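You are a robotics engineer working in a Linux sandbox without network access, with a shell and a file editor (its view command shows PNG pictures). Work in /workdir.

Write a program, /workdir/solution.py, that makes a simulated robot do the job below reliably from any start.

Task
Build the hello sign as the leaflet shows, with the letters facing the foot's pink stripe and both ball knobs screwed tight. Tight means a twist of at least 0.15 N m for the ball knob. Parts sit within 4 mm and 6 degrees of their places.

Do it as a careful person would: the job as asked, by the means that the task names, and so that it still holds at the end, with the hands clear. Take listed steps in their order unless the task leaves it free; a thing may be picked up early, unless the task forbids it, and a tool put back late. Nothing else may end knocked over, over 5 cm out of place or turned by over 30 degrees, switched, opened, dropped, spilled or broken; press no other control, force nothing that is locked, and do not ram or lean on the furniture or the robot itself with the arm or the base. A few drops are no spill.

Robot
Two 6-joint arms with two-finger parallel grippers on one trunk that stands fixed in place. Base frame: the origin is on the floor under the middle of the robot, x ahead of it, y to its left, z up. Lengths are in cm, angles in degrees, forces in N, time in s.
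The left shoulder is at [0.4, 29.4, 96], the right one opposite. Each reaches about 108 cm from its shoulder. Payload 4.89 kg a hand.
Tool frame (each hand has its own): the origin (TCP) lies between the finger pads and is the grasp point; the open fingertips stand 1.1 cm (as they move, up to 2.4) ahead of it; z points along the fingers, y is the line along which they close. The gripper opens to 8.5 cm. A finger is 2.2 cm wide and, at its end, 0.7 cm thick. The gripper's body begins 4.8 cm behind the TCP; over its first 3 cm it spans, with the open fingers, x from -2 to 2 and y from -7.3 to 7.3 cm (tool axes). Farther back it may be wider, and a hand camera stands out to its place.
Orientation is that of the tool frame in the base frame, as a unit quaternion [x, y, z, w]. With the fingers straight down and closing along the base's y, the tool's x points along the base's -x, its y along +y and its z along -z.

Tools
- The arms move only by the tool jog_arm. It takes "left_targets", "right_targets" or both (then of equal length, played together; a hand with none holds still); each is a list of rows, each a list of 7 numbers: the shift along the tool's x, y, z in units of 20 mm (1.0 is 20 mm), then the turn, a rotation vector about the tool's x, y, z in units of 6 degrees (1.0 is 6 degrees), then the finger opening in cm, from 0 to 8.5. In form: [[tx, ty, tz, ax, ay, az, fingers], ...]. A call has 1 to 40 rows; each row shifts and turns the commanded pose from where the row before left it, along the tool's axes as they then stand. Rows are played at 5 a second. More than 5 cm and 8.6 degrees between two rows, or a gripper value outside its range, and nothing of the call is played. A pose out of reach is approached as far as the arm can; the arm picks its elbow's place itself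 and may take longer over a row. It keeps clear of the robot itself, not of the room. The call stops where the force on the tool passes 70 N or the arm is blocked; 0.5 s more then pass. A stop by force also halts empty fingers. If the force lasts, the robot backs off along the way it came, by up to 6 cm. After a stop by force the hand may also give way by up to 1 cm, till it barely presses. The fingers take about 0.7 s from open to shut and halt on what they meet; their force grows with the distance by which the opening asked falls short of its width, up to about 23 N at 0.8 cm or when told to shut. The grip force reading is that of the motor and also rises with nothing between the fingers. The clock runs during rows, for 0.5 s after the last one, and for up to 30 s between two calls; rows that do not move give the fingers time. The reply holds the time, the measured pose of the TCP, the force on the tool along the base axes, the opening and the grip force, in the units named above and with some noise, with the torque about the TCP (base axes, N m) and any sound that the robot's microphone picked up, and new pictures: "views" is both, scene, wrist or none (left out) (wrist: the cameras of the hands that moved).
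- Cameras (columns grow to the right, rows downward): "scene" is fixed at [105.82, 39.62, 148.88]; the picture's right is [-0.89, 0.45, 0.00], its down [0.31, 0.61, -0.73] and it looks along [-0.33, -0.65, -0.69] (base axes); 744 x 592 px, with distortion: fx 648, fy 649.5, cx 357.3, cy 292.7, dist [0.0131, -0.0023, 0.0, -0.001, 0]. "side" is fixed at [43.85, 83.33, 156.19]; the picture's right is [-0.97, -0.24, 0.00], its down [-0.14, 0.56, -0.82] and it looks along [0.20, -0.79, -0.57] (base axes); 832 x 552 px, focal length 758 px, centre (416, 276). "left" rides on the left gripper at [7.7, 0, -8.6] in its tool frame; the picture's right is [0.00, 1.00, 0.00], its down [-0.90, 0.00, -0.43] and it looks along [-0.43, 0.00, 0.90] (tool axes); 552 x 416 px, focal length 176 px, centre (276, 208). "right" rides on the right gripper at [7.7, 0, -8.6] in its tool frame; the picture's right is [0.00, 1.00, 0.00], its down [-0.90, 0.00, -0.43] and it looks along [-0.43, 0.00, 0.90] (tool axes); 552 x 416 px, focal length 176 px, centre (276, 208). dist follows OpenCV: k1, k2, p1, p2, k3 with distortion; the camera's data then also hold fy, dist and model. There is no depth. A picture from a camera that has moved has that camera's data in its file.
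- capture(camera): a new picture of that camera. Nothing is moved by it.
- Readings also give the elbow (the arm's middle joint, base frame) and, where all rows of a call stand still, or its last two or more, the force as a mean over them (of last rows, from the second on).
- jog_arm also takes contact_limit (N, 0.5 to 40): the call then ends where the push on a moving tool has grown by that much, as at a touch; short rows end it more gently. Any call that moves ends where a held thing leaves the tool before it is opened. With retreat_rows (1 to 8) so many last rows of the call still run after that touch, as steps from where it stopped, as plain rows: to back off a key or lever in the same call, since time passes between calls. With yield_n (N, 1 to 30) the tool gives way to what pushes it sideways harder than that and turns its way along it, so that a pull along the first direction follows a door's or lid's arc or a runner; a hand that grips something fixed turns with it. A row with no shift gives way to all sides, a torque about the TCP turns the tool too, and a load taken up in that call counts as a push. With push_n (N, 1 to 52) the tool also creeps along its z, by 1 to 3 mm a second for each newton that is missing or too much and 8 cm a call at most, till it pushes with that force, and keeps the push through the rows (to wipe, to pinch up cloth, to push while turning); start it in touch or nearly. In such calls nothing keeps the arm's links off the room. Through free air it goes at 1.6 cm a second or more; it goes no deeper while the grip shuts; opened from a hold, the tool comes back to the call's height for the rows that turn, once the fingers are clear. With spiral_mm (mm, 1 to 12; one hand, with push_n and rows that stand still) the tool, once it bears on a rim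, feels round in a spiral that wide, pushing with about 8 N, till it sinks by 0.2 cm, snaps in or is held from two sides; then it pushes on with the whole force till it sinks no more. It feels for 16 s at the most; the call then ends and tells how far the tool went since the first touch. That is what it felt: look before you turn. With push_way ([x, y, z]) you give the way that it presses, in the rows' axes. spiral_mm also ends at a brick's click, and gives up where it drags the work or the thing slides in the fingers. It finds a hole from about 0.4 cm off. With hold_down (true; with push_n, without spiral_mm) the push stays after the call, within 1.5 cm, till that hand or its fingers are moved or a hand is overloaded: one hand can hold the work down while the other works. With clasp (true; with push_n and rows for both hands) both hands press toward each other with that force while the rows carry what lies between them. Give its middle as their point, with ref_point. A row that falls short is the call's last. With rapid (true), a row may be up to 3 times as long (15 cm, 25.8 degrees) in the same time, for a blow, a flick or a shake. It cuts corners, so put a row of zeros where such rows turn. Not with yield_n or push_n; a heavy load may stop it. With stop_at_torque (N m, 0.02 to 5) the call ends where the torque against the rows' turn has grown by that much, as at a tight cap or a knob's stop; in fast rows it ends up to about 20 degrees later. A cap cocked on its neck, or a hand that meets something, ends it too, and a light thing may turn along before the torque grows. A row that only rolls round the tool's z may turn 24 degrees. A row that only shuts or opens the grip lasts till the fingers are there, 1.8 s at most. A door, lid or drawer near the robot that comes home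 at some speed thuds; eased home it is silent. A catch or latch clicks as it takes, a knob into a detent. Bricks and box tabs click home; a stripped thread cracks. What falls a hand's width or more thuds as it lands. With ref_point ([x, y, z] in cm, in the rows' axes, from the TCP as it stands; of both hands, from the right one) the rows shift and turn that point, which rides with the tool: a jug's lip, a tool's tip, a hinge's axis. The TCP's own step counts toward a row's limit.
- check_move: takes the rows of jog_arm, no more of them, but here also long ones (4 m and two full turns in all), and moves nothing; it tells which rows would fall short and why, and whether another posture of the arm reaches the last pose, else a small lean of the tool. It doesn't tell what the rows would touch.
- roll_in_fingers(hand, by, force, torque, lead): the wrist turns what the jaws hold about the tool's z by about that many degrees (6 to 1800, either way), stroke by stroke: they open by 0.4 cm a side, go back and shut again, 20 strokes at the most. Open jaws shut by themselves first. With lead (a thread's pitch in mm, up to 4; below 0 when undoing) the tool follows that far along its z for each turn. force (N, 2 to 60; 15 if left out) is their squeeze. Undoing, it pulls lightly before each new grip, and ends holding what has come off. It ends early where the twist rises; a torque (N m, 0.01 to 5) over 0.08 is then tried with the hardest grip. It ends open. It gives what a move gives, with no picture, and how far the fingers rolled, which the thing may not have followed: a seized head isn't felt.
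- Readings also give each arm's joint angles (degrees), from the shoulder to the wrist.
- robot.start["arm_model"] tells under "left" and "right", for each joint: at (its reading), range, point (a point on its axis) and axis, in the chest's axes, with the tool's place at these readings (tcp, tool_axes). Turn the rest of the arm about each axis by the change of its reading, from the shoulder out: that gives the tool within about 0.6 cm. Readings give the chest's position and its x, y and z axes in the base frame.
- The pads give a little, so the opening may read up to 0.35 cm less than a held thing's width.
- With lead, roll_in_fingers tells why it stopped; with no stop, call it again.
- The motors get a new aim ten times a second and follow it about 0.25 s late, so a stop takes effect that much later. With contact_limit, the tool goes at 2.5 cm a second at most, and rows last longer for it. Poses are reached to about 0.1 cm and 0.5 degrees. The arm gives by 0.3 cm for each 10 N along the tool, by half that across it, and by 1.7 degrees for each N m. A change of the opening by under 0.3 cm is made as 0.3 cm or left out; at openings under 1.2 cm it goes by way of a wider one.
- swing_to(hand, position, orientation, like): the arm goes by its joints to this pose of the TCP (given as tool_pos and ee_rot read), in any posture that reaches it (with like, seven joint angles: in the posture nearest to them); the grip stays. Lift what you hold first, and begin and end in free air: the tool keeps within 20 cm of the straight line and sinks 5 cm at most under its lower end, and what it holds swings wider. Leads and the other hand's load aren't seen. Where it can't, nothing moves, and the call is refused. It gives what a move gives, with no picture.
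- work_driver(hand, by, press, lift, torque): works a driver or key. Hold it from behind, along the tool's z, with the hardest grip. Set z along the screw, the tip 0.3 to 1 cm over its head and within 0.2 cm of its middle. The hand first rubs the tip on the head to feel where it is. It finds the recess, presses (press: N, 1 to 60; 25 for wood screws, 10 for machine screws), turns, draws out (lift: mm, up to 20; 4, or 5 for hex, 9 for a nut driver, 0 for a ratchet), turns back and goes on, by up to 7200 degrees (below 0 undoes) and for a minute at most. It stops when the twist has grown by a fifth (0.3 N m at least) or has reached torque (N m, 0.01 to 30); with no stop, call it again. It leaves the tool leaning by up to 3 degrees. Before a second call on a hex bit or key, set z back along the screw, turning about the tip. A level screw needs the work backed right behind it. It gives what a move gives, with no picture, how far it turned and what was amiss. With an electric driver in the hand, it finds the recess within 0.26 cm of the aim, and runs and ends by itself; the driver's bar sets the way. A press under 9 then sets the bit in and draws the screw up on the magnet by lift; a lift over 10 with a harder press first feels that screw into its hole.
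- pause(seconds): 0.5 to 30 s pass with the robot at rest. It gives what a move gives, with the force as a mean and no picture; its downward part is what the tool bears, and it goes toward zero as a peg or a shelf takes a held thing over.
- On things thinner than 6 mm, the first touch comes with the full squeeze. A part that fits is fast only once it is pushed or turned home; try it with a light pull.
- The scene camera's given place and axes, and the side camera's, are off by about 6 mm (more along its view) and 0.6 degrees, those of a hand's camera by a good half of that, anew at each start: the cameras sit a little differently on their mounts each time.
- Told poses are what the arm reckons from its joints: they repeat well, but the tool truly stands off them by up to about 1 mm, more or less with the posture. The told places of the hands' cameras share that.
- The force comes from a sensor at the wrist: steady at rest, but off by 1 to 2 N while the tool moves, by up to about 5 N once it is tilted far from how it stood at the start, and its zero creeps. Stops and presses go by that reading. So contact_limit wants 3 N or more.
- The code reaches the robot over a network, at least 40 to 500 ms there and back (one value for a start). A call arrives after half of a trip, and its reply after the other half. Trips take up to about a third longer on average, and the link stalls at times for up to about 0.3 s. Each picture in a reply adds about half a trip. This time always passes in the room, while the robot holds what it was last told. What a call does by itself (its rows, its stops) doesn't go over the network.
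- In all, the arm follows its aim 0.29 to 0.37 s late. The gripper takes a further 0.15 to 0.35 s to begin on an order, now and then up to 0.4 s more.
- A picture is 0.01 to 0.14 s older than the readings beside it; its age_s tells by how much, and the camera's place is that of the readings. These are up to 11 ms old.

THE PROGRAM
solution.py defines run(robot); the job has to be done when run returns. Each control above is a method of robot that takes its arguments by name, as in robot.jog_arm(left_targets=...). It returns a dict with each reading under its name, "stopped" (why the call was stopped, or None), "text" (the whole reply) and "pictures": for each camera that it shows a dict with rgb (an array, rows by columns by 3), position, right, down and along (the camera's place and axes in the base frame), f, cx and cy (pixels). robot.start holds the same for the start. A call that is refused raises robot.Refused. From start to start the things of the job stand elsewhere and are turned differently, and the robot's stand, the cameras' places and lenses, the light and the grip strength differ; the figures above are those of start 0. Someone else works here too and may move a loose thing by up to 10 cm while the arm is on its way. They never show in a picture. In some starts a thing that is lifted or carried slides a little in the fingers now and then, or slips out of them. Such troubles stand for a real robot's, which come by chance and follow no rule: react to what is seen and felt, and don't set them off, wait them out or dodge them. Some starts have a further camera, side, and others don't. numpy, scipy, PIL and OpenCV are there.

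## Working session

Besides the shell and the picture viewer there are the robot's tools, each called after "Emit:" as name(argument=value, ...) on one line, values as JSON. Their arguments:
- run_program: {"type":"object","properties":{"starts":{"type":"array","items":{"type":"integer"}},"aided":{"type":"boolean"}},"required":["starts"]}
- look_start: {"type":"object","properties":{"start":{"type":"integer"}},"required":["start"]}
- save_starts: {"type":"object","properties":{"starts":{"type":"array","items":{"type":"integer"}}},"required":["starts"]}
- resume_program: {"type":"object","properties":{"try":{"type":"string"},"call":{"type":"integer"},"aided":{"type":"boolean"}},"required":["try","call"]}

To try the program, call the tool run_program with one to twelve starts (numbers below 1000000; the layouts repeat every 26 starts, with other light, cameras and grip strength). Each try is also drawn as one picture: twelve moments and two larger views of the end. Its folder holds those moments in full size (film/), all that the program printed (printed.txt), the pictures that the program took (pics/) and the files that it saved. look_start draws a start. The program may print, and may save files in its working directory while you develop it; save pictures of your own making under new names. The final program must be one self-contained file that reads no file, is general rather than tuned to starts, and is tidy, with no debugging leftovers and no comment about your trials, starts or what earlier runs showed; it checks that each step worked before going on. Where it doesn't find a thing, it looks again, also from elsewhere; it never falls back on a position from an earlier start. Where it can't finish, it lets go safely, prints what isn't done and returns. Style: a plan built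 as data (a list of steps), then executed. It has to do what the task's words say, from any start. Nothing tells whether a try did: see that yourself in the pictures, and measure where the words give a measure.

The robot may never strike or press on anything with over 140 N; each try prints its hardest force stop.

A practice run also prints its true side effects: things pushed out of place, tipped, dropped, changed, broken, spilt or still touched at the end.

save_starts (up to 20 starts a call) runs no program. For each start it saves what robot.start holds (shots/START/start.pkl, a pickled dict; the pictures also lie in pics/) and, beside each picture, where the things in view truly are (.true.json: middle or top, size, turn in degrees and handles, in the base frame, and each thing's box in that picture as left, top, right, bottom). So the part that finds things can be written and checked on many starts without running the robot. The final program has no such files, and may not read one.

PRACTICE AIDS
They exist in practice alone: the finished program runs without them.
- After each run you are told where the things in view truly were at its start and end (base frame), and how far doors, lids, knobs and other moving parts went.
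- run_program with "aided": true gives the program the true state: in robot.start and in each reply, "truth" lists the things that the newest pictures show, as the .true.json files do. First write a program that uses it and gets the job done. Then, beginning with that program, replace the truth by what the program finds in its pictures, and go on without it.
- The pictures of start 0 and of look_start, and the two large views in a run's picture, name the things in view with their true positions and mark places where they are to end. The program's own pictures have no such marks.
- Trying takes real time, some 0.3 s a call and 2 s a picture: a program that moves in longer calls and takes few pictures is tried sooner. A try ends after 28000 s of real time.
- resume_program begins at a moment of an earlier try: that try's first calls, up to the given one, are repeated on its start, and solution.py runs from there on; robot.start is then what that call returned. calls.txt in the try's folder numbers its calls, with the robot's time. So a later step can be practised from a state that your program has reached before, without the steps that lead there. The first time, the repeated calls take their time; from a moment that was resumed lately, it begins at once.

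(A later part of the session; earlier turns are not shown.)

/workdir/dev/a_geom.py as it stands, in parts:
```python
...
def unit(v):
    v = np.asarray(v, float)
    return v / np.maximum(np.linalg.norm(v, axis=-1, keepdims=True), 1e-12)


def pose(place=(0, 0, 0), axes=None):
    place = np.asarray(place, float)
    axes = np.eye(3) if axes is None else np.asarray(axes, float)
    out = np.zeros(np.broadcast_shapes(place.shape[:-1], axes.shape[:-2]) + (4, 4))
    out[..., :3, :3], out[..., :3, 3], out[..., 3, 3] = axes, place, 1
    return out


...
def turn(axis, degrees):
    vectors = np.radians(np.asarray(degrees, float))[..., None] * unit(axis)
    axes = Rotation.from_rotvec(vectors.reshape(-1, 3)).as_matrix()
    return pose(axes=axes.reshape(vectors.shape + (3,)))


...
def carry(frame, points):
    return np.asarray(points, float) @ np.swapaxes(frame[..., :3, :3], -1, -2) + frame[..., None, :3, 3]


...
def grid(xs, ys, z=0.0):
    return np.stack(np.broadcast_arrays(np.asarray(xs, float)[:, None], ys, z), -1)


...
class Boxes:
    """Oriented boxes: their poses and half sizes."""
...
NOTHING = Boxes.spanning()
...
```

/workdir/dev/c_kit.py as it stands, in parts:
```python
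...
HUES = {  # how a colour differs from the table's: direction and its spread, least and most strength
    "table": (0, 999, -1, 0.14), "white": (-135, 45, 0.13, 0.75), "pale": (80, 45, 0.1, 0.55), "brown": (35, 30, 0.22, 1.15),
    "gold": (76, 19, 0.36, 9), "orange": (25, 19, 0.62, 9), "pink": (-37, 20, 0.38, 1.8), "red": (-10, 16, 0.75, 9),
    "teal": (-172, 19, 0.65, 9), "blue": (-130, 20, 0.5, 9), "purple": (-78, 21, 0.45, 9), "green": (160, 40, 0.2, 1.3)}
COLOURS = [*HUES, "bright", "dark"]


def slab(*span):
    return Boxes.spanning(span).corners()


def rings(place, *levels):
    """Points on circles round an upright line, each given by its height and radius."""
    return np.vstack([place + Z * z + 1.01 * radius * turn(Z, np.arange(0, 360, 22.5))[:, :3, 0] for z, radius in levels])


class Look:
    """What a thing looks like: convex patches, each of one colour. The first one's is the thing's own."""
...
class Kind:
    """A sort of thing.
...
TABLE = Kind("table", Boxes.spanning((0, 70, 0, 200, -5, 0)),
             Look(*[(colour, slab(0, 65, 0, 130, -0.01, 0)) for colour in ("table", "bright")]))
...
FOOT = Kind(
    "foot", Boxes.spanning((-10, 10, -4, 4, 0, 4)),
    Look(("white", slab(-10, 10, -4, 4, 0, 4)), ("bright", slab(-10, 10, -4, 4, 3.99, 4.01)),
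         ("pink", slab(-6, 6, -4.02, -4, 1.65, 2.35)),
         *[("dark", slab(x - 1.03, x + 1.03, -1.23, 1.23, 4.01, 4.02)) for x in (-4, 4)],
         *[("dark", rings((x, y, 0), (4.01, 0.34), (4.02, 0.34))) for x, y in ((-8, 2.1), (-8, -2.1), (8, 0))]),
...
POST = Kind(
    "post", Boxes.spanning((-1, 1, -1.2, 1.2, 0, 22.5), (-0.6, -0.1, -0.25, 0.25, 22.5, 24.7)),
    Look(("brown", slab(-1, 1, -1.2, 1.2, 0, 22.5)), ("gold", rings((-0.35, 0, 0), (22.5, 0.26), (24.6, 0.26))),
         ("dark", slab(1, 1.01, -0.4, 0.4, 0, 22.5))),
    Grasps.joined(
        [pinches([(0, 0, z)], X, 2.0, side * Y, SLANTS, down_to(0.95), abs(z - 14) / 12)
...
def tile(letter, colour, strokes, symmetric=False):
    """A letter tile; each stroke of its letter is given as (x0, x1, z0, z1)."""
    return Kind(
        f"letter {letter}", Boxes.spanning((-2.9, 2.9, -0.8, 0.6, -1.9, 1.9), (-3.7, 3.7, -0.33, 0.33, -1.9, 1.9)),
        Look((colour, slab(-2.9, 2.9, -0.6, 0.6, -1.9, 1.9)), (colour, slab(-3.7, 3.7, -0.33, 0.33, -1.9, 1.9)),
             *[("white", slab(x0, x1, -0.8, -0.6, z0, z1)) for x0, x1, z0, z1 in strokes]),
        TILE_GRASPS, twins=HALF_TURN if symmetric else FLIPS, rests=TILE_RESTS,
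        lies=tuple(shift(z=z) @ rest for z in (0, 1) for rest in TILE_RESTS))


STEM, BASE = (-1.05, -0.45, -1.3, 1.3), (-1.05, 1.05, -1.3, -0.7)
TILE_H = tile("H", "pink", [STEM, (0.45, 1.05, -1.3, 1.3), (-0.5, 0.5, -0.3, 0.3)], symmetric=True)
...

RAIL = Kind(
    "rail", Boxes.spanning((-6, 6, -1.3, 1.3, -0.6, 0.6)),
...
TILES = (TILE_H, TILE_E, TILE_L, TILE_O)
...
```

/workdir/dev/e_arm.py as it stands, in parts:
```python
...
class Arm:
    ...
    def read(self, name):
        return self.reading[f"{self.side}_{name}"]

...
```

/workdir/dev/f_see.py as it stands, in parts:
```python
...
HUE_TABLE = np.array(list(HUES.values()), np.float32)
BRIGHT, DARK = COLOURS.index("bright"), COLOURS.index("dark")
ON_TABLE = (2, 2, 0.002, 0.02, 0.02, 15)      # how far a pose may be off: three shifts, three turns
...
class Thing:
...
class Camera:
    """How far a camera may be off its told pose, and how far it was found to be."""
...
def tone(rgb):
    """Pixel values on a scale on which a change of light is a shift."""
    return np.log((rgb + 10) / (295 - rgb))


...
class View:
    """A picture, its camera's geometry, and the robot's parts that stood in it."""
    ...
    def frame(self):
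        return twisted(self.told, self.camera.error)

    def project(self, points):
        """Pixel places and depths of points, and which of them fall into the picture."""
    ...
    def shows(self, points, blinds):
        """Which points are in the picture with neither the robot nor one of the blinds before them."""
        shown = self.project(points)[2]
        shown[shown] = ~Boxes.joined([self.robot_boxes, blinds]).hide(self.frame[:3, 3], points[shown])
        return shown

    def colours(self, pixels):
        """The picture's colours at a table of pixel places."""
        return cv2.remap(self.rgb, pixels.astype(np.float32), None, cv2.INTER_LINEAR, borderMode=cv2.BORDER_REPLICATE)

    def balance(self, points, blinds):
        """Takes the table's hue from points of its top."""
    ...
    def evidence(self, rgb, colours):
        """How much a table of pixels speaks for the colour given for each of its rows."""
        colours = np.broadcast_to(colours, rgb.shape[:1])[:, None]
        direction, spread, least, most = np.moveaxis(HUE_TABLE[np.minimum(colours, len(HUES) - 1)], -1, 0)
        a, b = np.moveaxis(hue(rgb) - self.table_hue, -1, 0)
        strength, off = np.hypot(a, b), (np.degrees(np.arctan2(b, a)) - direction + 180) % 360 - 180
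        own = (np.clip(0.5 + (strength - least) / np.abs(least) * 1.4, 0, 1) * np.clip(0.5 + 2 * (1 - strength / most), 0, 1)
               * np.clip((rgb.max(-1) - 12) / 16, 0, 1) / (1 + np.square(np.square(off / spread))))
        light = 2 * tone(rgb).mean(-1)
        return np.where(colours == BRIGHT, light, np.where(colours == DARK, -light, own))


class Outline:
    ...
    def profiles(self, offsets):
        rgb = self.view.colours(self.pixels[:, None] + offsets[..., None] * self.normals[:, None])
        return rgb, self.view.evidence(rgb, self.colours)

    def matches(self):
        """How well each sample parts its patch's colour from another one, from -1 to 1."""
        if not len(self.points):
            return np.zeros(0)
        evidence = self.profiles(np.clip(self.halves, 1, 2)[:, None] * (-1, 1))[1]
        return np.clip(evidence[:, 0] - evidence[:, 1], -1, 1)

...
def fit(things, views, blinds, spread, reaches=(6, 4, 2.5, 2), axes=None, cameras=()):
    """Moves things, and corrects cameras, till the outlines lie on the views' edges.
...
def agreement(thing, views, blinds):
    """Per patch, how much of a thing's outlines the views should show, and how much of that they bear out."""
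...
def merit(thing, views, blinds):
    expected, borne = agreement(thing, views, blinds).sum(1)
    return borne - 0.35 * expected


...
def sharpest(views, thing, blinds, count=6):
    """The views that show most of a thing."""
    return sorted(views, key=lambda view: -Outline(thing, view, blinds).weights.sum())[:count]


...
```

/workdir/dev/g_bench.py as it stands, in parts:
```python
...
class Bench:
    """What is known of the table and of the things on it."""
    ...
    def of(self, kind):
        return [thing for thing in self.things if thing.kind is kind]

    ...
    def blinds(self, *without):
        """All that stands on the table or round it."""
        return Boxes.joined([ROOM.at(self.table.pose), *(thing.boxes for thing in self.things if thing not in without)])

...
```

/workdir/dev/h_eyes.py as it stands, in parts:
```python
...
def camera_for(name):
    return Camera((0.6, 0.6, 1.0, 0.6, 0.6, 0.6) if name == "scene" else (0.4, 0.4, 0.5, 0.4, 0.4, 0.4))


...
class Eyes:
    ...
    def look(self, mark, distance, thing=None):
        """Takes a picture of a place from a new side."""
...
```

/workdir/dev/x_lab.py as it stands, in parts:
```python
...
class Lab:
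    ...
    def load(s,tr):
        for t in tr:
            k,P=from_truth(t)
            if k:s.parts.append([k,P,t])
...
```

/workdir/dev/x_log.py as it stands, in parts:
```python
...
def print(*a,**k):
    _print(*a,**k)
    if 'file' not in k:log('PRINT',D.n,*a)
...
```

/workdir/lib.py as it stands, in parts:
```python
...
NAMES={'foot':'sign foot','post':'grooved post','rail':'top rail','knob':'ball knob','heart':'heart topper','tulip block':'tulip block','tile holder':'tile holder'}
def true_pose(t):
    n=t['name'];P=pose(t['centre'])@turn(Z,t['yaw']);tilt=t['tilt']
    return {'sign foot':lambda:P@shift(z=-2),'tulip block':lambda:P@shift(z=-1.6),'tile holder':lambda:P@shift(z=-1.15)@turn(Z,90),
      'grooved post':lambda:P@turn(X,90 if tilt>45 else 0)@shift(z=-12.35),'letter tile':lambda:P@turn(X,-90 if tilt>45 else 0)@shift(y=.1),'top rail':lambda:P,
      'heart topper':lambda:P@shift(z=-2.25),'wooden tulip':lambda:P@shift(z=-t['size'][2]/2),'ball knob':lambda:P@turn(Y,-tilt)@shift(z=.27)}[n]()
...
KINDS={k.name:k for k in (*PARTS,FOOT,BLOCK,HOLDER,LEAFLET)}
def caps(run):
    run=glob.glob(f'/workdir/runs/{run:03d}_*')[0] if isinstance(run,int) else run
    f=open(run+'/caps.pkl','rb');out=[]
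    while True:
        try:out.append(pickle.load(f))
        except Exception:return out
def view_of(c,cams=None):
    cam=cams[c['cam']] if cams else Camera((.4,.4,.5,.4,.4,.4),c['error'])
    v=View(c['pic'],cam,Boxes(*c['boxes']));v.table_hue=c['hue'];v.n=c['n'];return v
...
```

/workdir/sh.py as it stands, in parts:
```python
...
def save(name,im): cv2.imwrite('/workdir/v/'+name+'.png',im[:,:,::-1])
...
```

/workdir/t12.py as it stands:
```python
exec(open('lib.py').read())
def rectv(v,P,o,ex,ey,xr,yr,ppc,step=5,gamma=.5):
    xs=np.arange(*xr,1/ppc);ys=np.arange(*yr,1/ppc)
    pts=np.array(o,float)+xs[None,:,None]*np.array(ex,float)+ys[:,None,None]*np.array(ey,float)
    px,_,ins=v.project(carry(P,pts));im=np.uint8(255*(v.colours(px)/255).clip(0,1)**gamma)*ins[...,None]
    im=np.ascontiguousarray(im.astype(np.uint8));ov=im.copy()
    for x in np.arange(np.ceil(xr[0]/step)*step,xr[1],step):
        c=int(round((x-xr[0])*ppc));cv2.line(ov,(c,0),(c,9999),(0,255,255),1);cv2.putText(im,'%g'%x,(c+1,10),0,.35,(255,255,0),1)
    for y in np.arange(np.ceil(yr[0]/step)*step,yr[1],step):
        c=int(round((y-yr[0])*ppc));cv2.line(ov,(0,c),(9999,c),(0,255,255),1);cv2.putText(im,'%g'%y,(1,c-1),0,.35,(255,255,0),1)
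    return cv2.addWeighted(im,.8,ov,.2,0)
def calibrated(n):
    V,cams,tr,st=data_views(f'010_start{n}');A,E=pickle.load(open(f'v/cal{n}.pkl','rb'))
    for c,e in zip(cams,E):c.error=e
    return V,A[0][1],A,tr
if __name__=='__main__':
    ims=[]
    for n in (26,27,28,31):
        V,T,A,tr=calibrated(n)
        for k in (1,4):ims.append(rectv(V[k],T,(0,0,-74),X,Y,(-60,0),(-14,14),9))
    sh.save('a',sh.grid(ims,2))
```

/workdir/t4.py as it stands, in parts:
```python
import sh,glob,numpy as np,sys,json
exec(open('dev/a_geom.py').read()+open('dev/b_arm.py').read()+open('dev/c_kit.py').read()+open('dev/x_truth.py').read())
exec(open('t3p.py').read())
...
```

View /workdir/v/a.png

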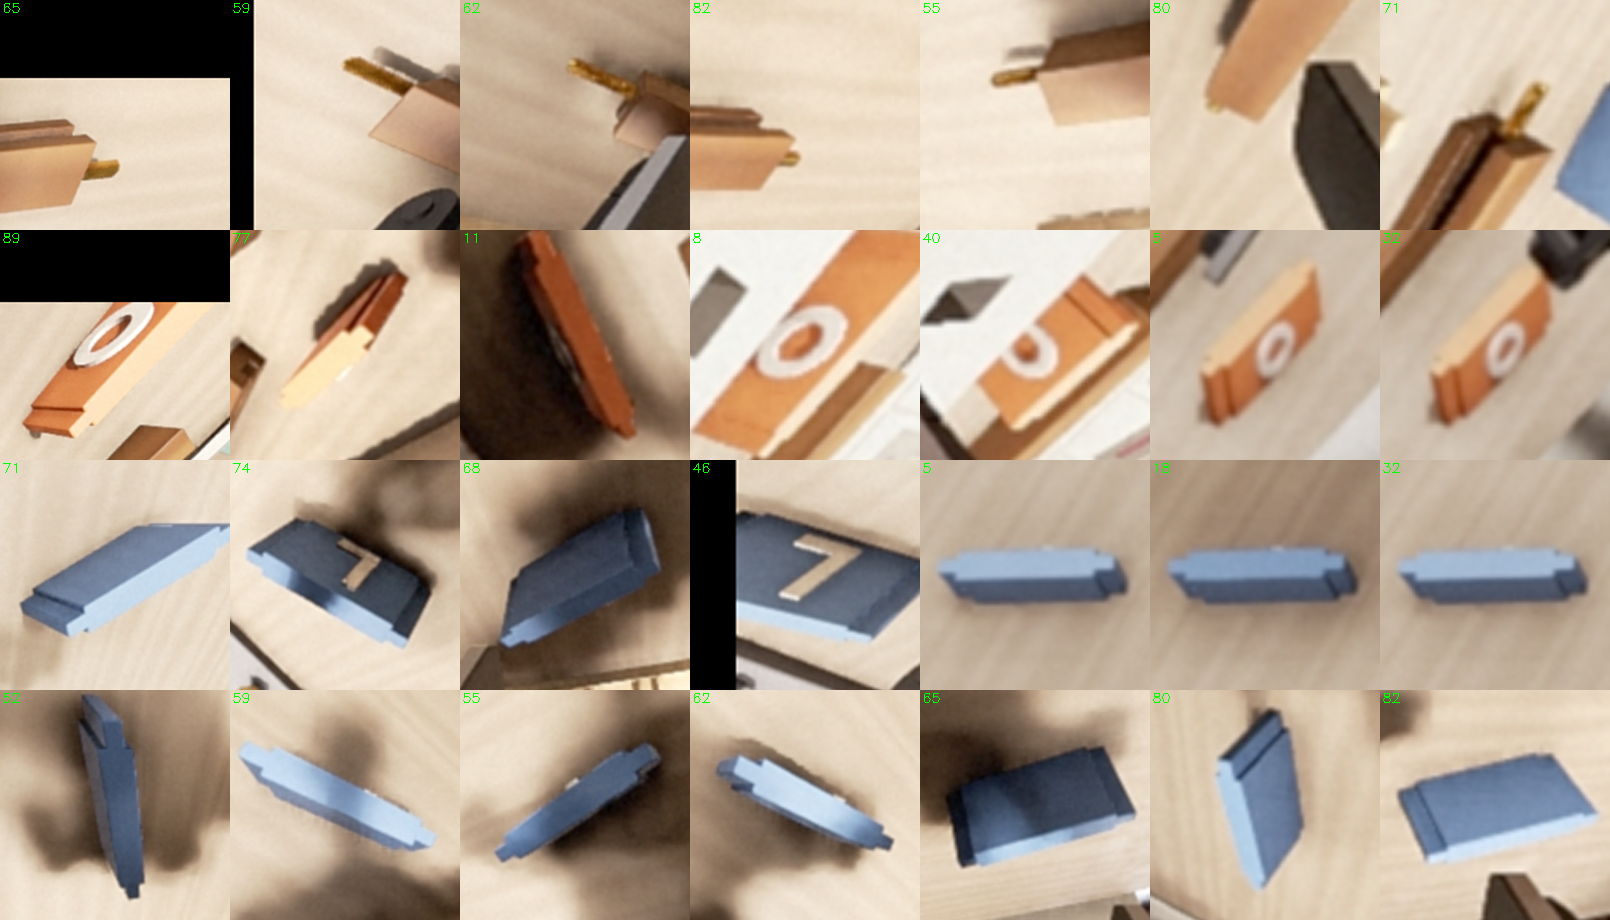

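```bash
cd /workdir; cat > t31.py <<'E'
exec(open('lib.py').read())
import collections
# tilt census
c=collections.Counter()
for d in glob.glob('shots/*/pics/000_scene.true.json'):
    J=json.load(open(d));L=[v for v in J.values() if isinstance(v,list)][0]
    for t in L:c[t['name'],t['tilt']]+=1
print(sorted(c.items()))
exec(open('t12.py').read().split("if __name__")[0].split('\n',1)[1])
sets={}
for n in range(26,38):
    V,T,A,tr=calibrated(n)
    for v in V:v.balance(carry(T,grid(np.arange(2.,38),np.arange(2.,80))),NOTHING)
    things=[]
    for name,P in A[1:]:
        k=KINDS[name];th=Thing(k,P);nm=NAMES.get(k.name,'letter tile' if 'letter' in k.name else 'wooden tulip')
        cand=[Thing(k,true_pose(t)) for t in tr if t['name']==nm]
        if cand:
            b=min(cand,key=lambda o:np.linalg.norm(o.middle-th.middle))
            if np.linalg.norm(b.middle-th.middle)>1:print(n,name,'off',b.middle-th.middle)
            th=b
        things.append((name,th.pose))
    sets[n]=([dict(pic=dict(rgb=None),) for v in V][:0],V,T,things)
C=caps(32);cams={k:Camera((1,)*6,[c for c in C if c['cam']==k][-1]['error']) for k in('right','scene')}
V=[view_of(c,cams) for c in C if c['n']<=90];c=[c for c in C if c['n']<=90][-1]
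tr={}
for cc in C:
    if cc['n']<=90:
        for t in cc['truth']:tr[t['name'],tuple(t['centre'])]=t
things=[]
for name,P,_ in c['things']:
    k=KINDS[name];th=Thing(k,P);nm=NAMES.get(k.name,'letter tile' if 'letter' in k.name else 'wooden tulip')
    cand=[Thing(k,true_pose(t)) for t in tr.values() if t['name']==nm] if name!='leaflet' else []
    if cand:th=min(cand,key=lambda o:np.linalg.norm(o.middle-th.middle))
    things.append((name,th.pose))
sets[3]=([],V,c['table'],things)
out={}
for n,(_,V,T,things) in sets.items():
    out[n]=([dict(d={k:(np.uint8(v.round()) if k=='rgb' else v) for k,v in vars(x).items() if k not in('camera','robot_boxes')},err=x.camera.error,scene=x.focal[0]>300,rb=(x.robot_boxes.frames,x.robot_boxes.halves)) for x in V],T,things)
pickle.dump(out,open('v/sets.pkl','wb'))
E
time python3 t31.py; ls -la v/sets.pkl
cat >> lib.py <<'E'
def sets(which=None):
    for n,(D,T,things) in pickle.load(open('/workdir/v/sets.pkl','rb')).items():
        if which and n not in which:continue
        V=[];cams={}
        for d in D:
            v=View.__new__(View);vars(v).update(d['d']);v.rgb=v.rgb.astype(np.float32);v.robot_boxes=Boxes(*d['rb'])
            v.camera=cams.setdefault(d['scene'],camera_for('scene' if d['scene'] else 'x'));v.camera.error=d['err'];V.append(v)
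        b=Bench(Thing(TABLE,T));b.things=[Thing(KINDS[k],P) for k,P in things if k!='leaflet' or 1];b.unknown=NOTHING
        yield n,V,b
E
```

```text
[(('ball knob', 75), 132), (('ball knob', 76), 10), (('grooved post', 90), 142), (('heart topper', 0), 71), (('hexagon bead', 0), 5), (('letter tile', 0), 333), (('letter tile', 17), 2), (('letter tile', 90), 20), (('sign foot', 0), 71), (('tile holder', 0), 33), (('top rail', 0), 71), (('tulip block', 0), 33), (('wooden tulip', 0), 71), (('wooden tulip', 1), 142)]
26 leaflet off [-43.36 -11.85   0.6 ]
27 leaflet off [-36.6  -14.77   0.6 ]
27 post off [-0.13  2.18  0.3 ]
28 leaflet off [-43.23 -12.82   0.6 ]
29 leaflet off [-42.77  -7.69   0.6 ]
29 tulip block off [0.01 3.46 0.01]
29 letter L off [ 0.8   0.24 -1.  ]
29 post off [-0.58  1.47  0.38]
29 rail off [-32.97  11.92  -0.69]
30 leaflet off [-44.98 -22.75   0.6 ]
31 leaflet off [-23.35 -39.63   0.6 ]
32 leaflet off [-43.13  -9.05   0.6 ]
33 leaflet off [-41.55 -10.24   0.6 ]
34 leaflet off [-42.01 -11.11   0.6 ]
35 leaflet off [-43.17 -11.82   0.6 ]
36 leaflet off [-48.05 -15.95   0.6 ]
37 leaflet off [-44.18 -16.66   0.6 ]
37 tulip block off [ 0.26 -1.05  0.  ]
-rw-r--r-- 1 agent agent 115451561 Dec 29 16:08 v/sets.pkl
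real	0m2.187s
user	0m2.469s
sys	0m0.857s
```

```bash
cd /workdir; sed -i "s/        cand=\[Thing(k,true_pose(t)) for t in tr if t\['name'\]==nm\]/        cand=[Thing(k,true_pose(t)) for t in tr if t['name']==nm and name!='leaflet']/" t31.py; python3 t31.py | tail -n +2
cat > t32.py <<'E'
exec(open('lib.py').read())
import collections
R=collections.defaultdict(list)
for n,V,b in sets([int(a) for a in sys.argv[1:]]):
    for t in b.things:
        k=t.kind
        if k not in (FOOT,POST,*TILES):continue
        bl=b.blinds(t);near=sharpest(V,t,bl,8);s=[]
        for tw in k.twins:
            o=Thing(k,t.pose@tw);fit([o],near,lambda _:bl,ON_TABLE,(3,2));a=agreement(o,near,bl)
            marks=k.look.colours>=len(HUES) if k is not FOOT else np.arange(len(k.look.colours))>1
            if k in TILES or k is POST:marks=k.look.colours!=k.look.colour
            e,m=a[:,marks].sum(1);s.append((m-.35*e,e,merit(o,near,bl)))
        s=np.array(s);R[k.name].append((n,s))
for k,L in R.items():
    print(k,'marks lead',np.sort([s[0,0]-s[1:,0].max() for n,s in L]).round().astype(int))
    print(k,'merit lead',np.sort([s[0,2]-s[1:,2].max() for n,s in L]).round().astype(int))
    if k in('letter L','letter E'):print(k,'upright only',np.sort([s[0,0]-s[1,0] for n,s in L]).round().astype(int))
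    print('     bad',[(n,s[:,0].round().astype(int).tolist(),s[:,1].round().astype(int).tolist()) for n,s in L if s[0,0]-s[1:,0].max()<0])
E
time python3 t32.py
```

```text
27 post off [-0.13  2.18  0.3 ]
29 tulip block off [0.01 3.46 0.01]
29 letter L off [ 0.8   0.24 -1.  ]
29 post off [-0.58  1.47  0.38]
29 rail off [-32.97  11.92  -0.69]
37 tulip block off [ 0.26 -1.05  0.  ]
foot marks lead [ 80 100 101 102 104 106 113 113 114 116 120 128 138]
foot merit lead [ 80 100 101 101 104 106 112 113 114 116 120 129 138]
     bad []
letter H marks lead [-31  -1  12  17  19  33  35  38  40  43  43  44  46]
letter H merit lead [-25   3  15  27  29  37  39  39  41  43  44  46  47]
     bad [(36, [-13, -11], [95, 30]), (37, [-36, -5], [122, 14])]
letter E marks lead [-3 -2 -1  1  1  1  2  4  4  7  8 18 39]
letter E merit lead [-2 -1 -1  0  1  1  2  4  4  8  9 21 39]
letter E upright only [-3 18 19 30 32 37 43 46 60 63 67 74 77]
     bad [(31, [9, -52, -51, 10], [49, 111, 112, 47]), (35, [12, -21, -20, 14], [60, 63, 63, 60]), (37, [-23, -19, -22, -22], [31, 68, 69, 31])]
letter L marks lead [-14  -4  -2  -2   0   0   0   0   3   5   5   5   6   6   7   7   7   9  11  12  12  14  15  28  33  59]
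letter L merit lead [-6 -5 -4 -2 -1 -1  0  0  0  2  3  4  5  5  6  6  6  7 10 10 10 12 12 23 29 57]
letter L upright only [-14   0   5   6   7   7  11  11  13  14  15  16  17  20  21  28  29  29  30  33  33  44  44  59  62  72]
     bad [(28, [-4, -11, -20, -2], [16, 76, 81, 24]), (30, [2, -27, -24, 4], [26, 46, 51, 29]), (35, [-1, -1, -10, -1], [12, 29, 32, 14]), (37, [-7, -20, -31, -3], [61, 51, 71, 67]), (3, [-41, -26, -41, -37], [92, 124, 127, 104])]
letter O marks lead [-9 -7 -3  0  0  1  2  9 12 19 26 42 45]
letter O merit lead [-7 -5 -3  2  3  3  4 15 18 24 29 45 47]
     bad [(28, [-10, -9], [130, 27]), (29, [-3, 0], [114, 0]), (30, [-6, -5], [61, 12]), (33, [-17, -8], [100, 20]), (3, [-8, -1], [184, 3])]
post marks lead [-99 -75 -72 -63 -51 -36 -25 -23  -8  -6   0   0   1   4  11  12  13  14  15  16  20  21  21  22  24  26]
post merit lead [-104  -74  -69  -59  -49  -33  -21  -17   -5   -4    0    4    5    6   12   13   14   16   17   18   22   22   23   23   28   28]
     bad [(26, [2, 10, -12, 1], [21, 243, 43, 271]), (26, [-78, -19, -100, -15], [377, 47, 382, 54]), (27, [5, 104, -14, 92], [40, 240, 74, 277]), (32, [2, 7, -18, -10], [21, 223, 66, 270]), (32, [-51, -15, -73, -16], [297, 36, 315, 52]), (33, [-62, -23, -81, -11], [324, 52, 311, 38]), (34, [-91, -18, -114, -16], [403, 43, 414, 52]), (35, [3, 27, -12, 18], [19, 184, 44, 212]), (37, [-87, -17, -96, -15], [437, 48, 440, 52]), (3, [-42, -33, -86, -17], [547, 69, 542, 63])]
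real	0m15.427s
user	0m15.169s
sys	0m0.200s
```

```bash
cd /workdir; cat > t33.py <<'E'
exec(open('lib.py').read())
def rect(v,P,o,ex,ey,xr,yr,ppc,bl):
    xs=np.arange(*xr,1/ppc);ys=np.arange(*yr,1/ppc)
    pts=carry(P,np.array(o,float)+xs[None,:,None]*np.array(ex,float)+ys[:,None,None]*np.array(ey,float))
    px,_,ins=v.project(pts);return np.ascontiguousarray(np.uint8(255*(v.colours(px)/255).clip(0,1)**.7)*ins[...,None])
ims=[]
for n,V,b in sets([26,27,32,33,34,37,3]):
    for t in b.of(POST):
        bl=b.blinds(t);row=[]
        for side in(1,-1):
            p=carry(t.pose,[(side*1.1,0,z) for z in (4,11,18)]);nrm=side*t.pose[:3,0]
            sc=[v.shows(p,bl).sum()*(unit(v.frame[:3,3]-p[1])@nrm)*v.focal[0]/np.linalg.norm(v.frame[:3,3]-p[1]) for v in V]
            for j in np.argsort(sc)[::-1][:2]:
                im=rect(V[j],t.pose,(side*1,0,0),Z,-Y,(-1,26),(-2.2,2.2),14,bl);cv2.putText(im,f'{n} {side} {sc[j]:.0f}',(2,10),0,.4,(0,255,0),1);row.append(im)
        ims+=row
sh.save('a',sh.grid(ims,4))
E
python3 t33.py
```

```text
(no output)
```

View /workdir/v/a.png

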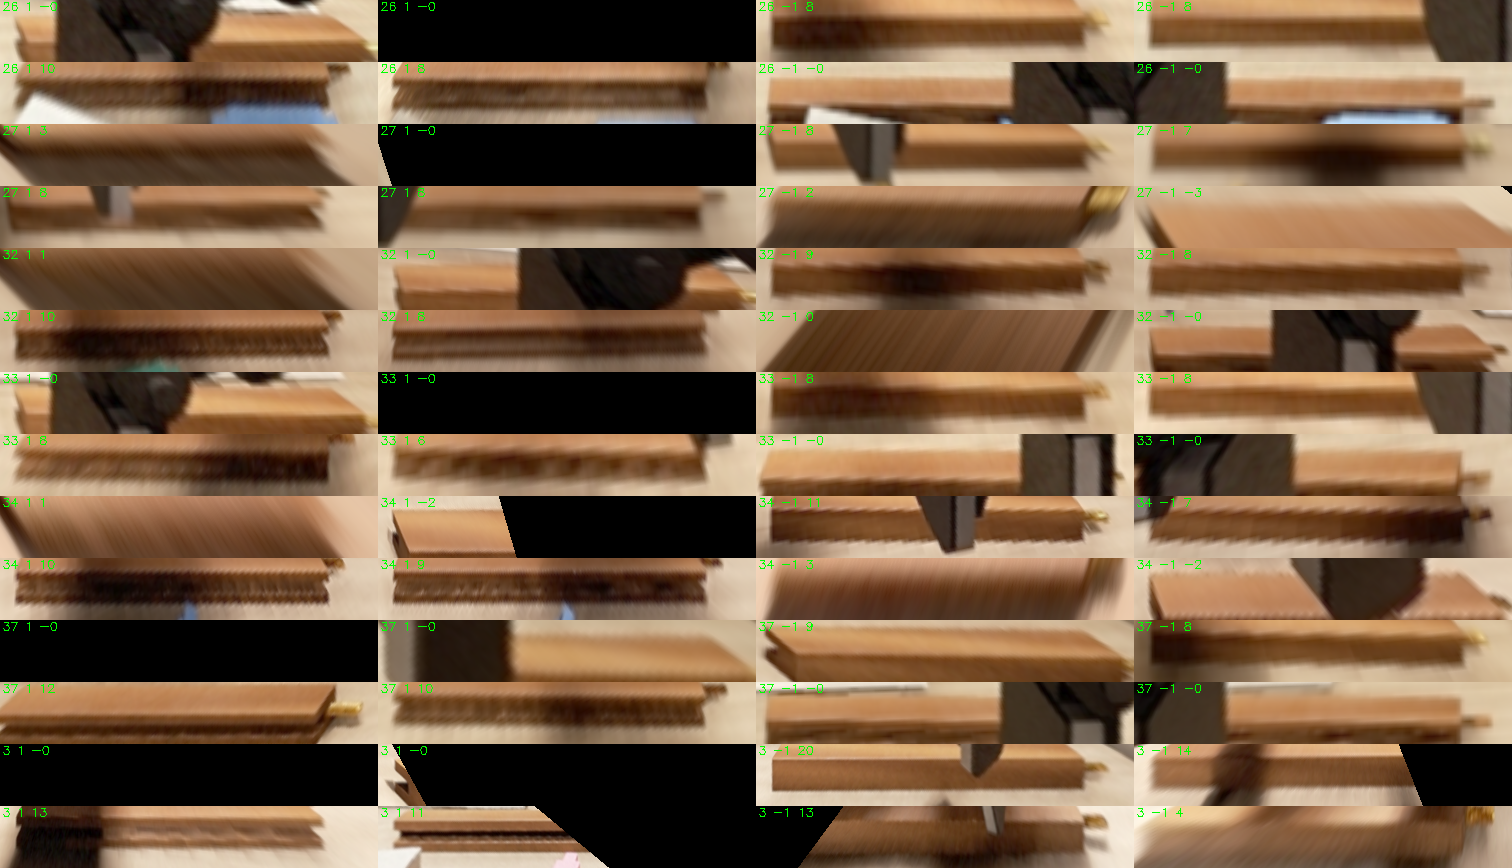

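```bash
cd /workdir; cat > t34.py <<'E'
exec(open('lib.py').read())
exec(open('t12.py').read().split("def calibrated")[0].split('\n',1)[1])
import collections
B=collections.defaultdict(list)
for n,V,b in sets():
    for t in b.things:
        if t.kind in TILES:
            bl=b.blinds(t);p=carry(t.pose,[(x,-.8,z) for x in(-1,1) for z in(-1,1)]);nrm=-t.pose[:3,1]
            for v in V:B[t.kind.name].append((v.shows(p,bl).all()*(unit(v.frame[:3,3]-p[1])@nrm)*v.focal[0]/np.linalg.norm(v.frame[:3,3]-p[1]),v,t,bl))
        if t.kind is POST:
            bl=b.blinds(t)
            for z,s in((0,-1),(22.5,1)):
                p=carry(t.pose,[(0,0,z+.1*s)]);nrm=s*t.pose[:3,2]
                for v in V:B['post%d'%z].append((v.shows(p,bl).all()*(unit(v.frame[:3,3]-p[0])@nrm)*v.focal[0]/np.linalg.norm(v.frame[:3,3]-p[0]),v,t,bl))
    for k in B:B[k]=sorted(B[k],key=lambda e:-e[0])[:4]
ims=[]
for k,L in B.items():
    for s,v,t,bl in L:
        o=Thing(t.kind,t.pose);fit([o],[v],lambda _:bl,ON_TABLE,(3,2))
        if 'post' in k:ims.append(rectv(v,o.pose,(0,0,int(k[4:])*22.5/22),X,-Y,(-2.5,2.5),(-1.9,1.9),40,1))
        else:ims.append(rectv(v,o.pose,(0,-.8,0),X,-Z,(-2.5,2.5),(-1.9,1.9),40,1))
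sh.save('a',sh.grid(ims,8))
E
python3 t34.py
```

```text
(no output)
```

View /workdir/v/a.png

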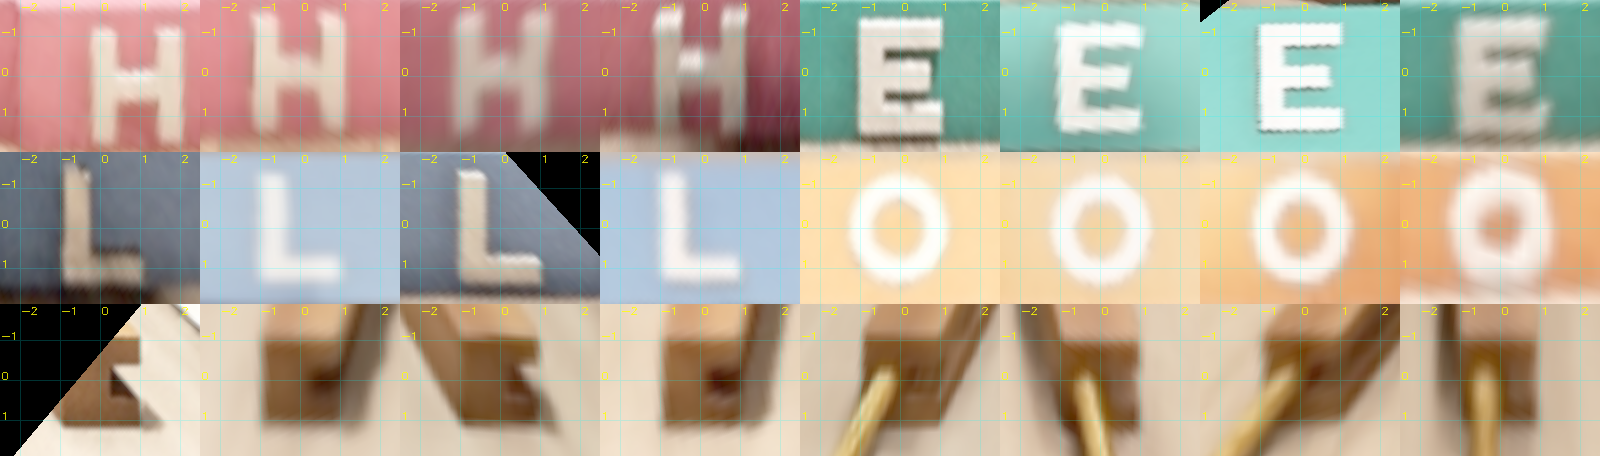

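```bash
cd /workdir; cp -r dev v/dev_032; python3 - <<'E'
import re
def sub(f,a,b,c=1):
    s=open(f).read();assert a in s,(f,a);open(f,'w').write(s.replace(a,b) if c==0 else s.replace(a,b,c))
f='dev/c_kit.py'
sub(f,'''COLOURS = [*HUES, "bright", "dark"]
''','''SHADES = {  # how a patch differs from what is round it: weights of its red, green, blue and weakest channel
    "bright": (0.67, 0.67, 0.67, 0), "dark": (-0.67, -0.67, -0.67, 0), "whiter": (0, 0, 0, 1.3),
    "yellower": (0, 1.3, -1.3, 0), "redder": (2, -2, 0, 0)}
COLOURS = [*HUES, *SHADES]
''')
sub(f,'("pink", slab(-6, 6, -4.02','("redder", slab(-6, 6, -4.02')
sub(f,'''    Look(("brown", slab(-1, 1, -1.2, 1.2, 0, 22.5)), ("gold", rings((-0.35, 0, 0), (22.5, 0.26), (24.6, 0.26))),
         ("dark", slab(1, 1.01, -0.4, 0.4, 0, 22.5))),''','''    Look(("brown", slab(-1, 0.25, -1.2, 1.2, 0, 22.5)),
         *[("brown", slab(0.2, 1, 0.4 * side, 1.2 * side, 0, 22.5)) for side in (-1, 1)],
         ("yellower", rings((-0.35, 0, 0), (22.5, 0.26), (24.6, 0.26)))),''')
sub(f,'''    """A letter tile; each stroke of its letter is given as (x0, x1, z0, z1)."""''','''    """A letter tile; each stroke of its letter is given by its corners (x, z)."""''')
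sub(f,'''*[("white", slab(x0, x1, -0.8, -0.6, z0, z1)) for x0, x1, z0, z1 in strokes]),''','''*[("whiter", np.array([(x, y, z) for x, z in stroke for y in (-0.8, -0.6)])) for stroke in strokes]),''')
s=open(f).read();a=s.index('STEM, BASE = ');b=s.index('RAIL = Kind(')
s=s[:a]+'''def bar(x0, x1, z0, z1):
    return list(itertools.product((x0, x1), (z0, z1)))


STEM, BASE = bar(-1.08, -0.46, -1.35, 1.35), bar(-0.5, 1.05, -1.35, -0.74)
TILE_H = tile("H", "pink", [STEM, bar(0.46, 1.08, -1.35, 1.35), bar(-0.5, 0.5, -0.3, 0.3)], symmetric=True)
TILE_E = tile("E", "teal", [STEM, BASE, bar(-0.5, 1.05, 0.74, 1.35), bar(-0.5, 0.75, -0.3, 0.3)])
TILE_L = tile("L", "blue", [STEM, BASE])
TILE_O = tile("O", "orange", [[turn(Z, angle + end)[:2, 0] * size for end in (-24, 24)
                               for size in ((0.66, 0.8), (1.3, 1.44))] for angle in range(0, 360, 45)], symmetric=True)

'''+s[b:];open(f,'w').write(s)
f='dev/f_see.py'
sub(f,'''BRIGHT, DARK = COLOURS.index("bright"), COLOURS.index("dark")''','''SHADE_TABLE = np.array(list(SHADES.values()), np.float32)
BRIGHT = COLOURS.index("bright")''')
sub(f,'''        light = 2 * tone(rgb).mean(-1)
        return np.where(colours == BRIGHT, light, np.where(colours == DARK, -light, own))''','''        channels = tone(np.dstack([rgb, rgb.min(-1)]))
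        return np.where(colours < len(HUES), own, (channels * SHADE_TABLE[np.maximum(colours - len(HUES), 0)]).sum(-1))''')
sub(f,'''        evidence = self.profiles(np.clip(self.halves, 1, 2)[:, None] * (-1, 1))[1]''','''        depths = np.clip(self.halves, 1, np.maximum(2, 0.25 * np.linalg.norm(self.gains, axis=1)))
        evidence = self.profiles(depths[:, None] * (-1, 1))[1]''')
E
sed -i 's/marks=k.look.colours>=len(HUES) if k is not FOOT else np.arange(len(k.look.colours))>1/marks=k.look.colours>BRIGHT/; /if k in TILES or k is POST:marks/d' t32.py; time python3 t32.py
```

```text
foot marks lead [ 79 101 104 105 114 115 123 123 125 127 128 142 221]
foot merit lead [ 79 101 104 105 114 115 123 123 125 126 128 142 221]
     bad []
letter H marks lead [-3 11 45 46 55 55 58 62 67 71 75 89 89]
letter H merit lead [ 3 15 42 47 57 61 63 67 71 73 80 93 96]
     bad [(37, [-8, -5], [127, 19])]
letter E marks lead [-1 -1  0  0  1  1  2  2  3  6  7 20 59]
letter E merit lead [-1 -1  0  0  1  2  2  2  3  6  7 20 59]
letter E upright only [ 24  29  36  37  37  38  39  58  60  84 101 118 145]
     bad [(29, [7, -17, -18, 8], [60, 57, 56, 59]), (31, [7, -51, -51, 7], [43, 95, 96, 44]), (33, [21, -18, -18, 21], [45, 53, 53, 45])]
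letter L marks lead [-6 -1  0  0  0  1  2  2  2  5  6  6  7  7  8 12 16 17 18 19 20 21 40 40 44 68]
letter L merit lead [-5 -2 -1 -1  0  0  0  1  1  2  2  5  5  7  8 10 11 16 17 18 18 18 36 38 46 69]
letter L upright only [  1  14  15  18  19  19  20  20  23  25  30  36  36  38  40  40  42  43  44  53  68  71  72  74  94 110]
     bad [(35, [1, -71, -53, 2], [6, 102, 107, 10]), (3, [4, -90, -75, 10], [15, 174, 183, 38])]
letter O marks lead [  7  23  26  33  39  46  51  57  62  64  71  86 108]
letter O merit lead [  9  29  29  43  45  49  51  63  64  64  68  88 109]
     bad []
post marks lead [ 2  3  4  5  5  5  5  6  6  6  7 13 13 13 15 16 17 21 22 23 23 23 25 26 28 37]
post merit lead [ 3  6  7  8  8  9  9  9 10 10 14 14 15 17 17 18 20 23 23 24 25 25 27 28 30 41]
     bad []
real	0m15.276s
user	0m15.184s
sys	0m0.199s
```

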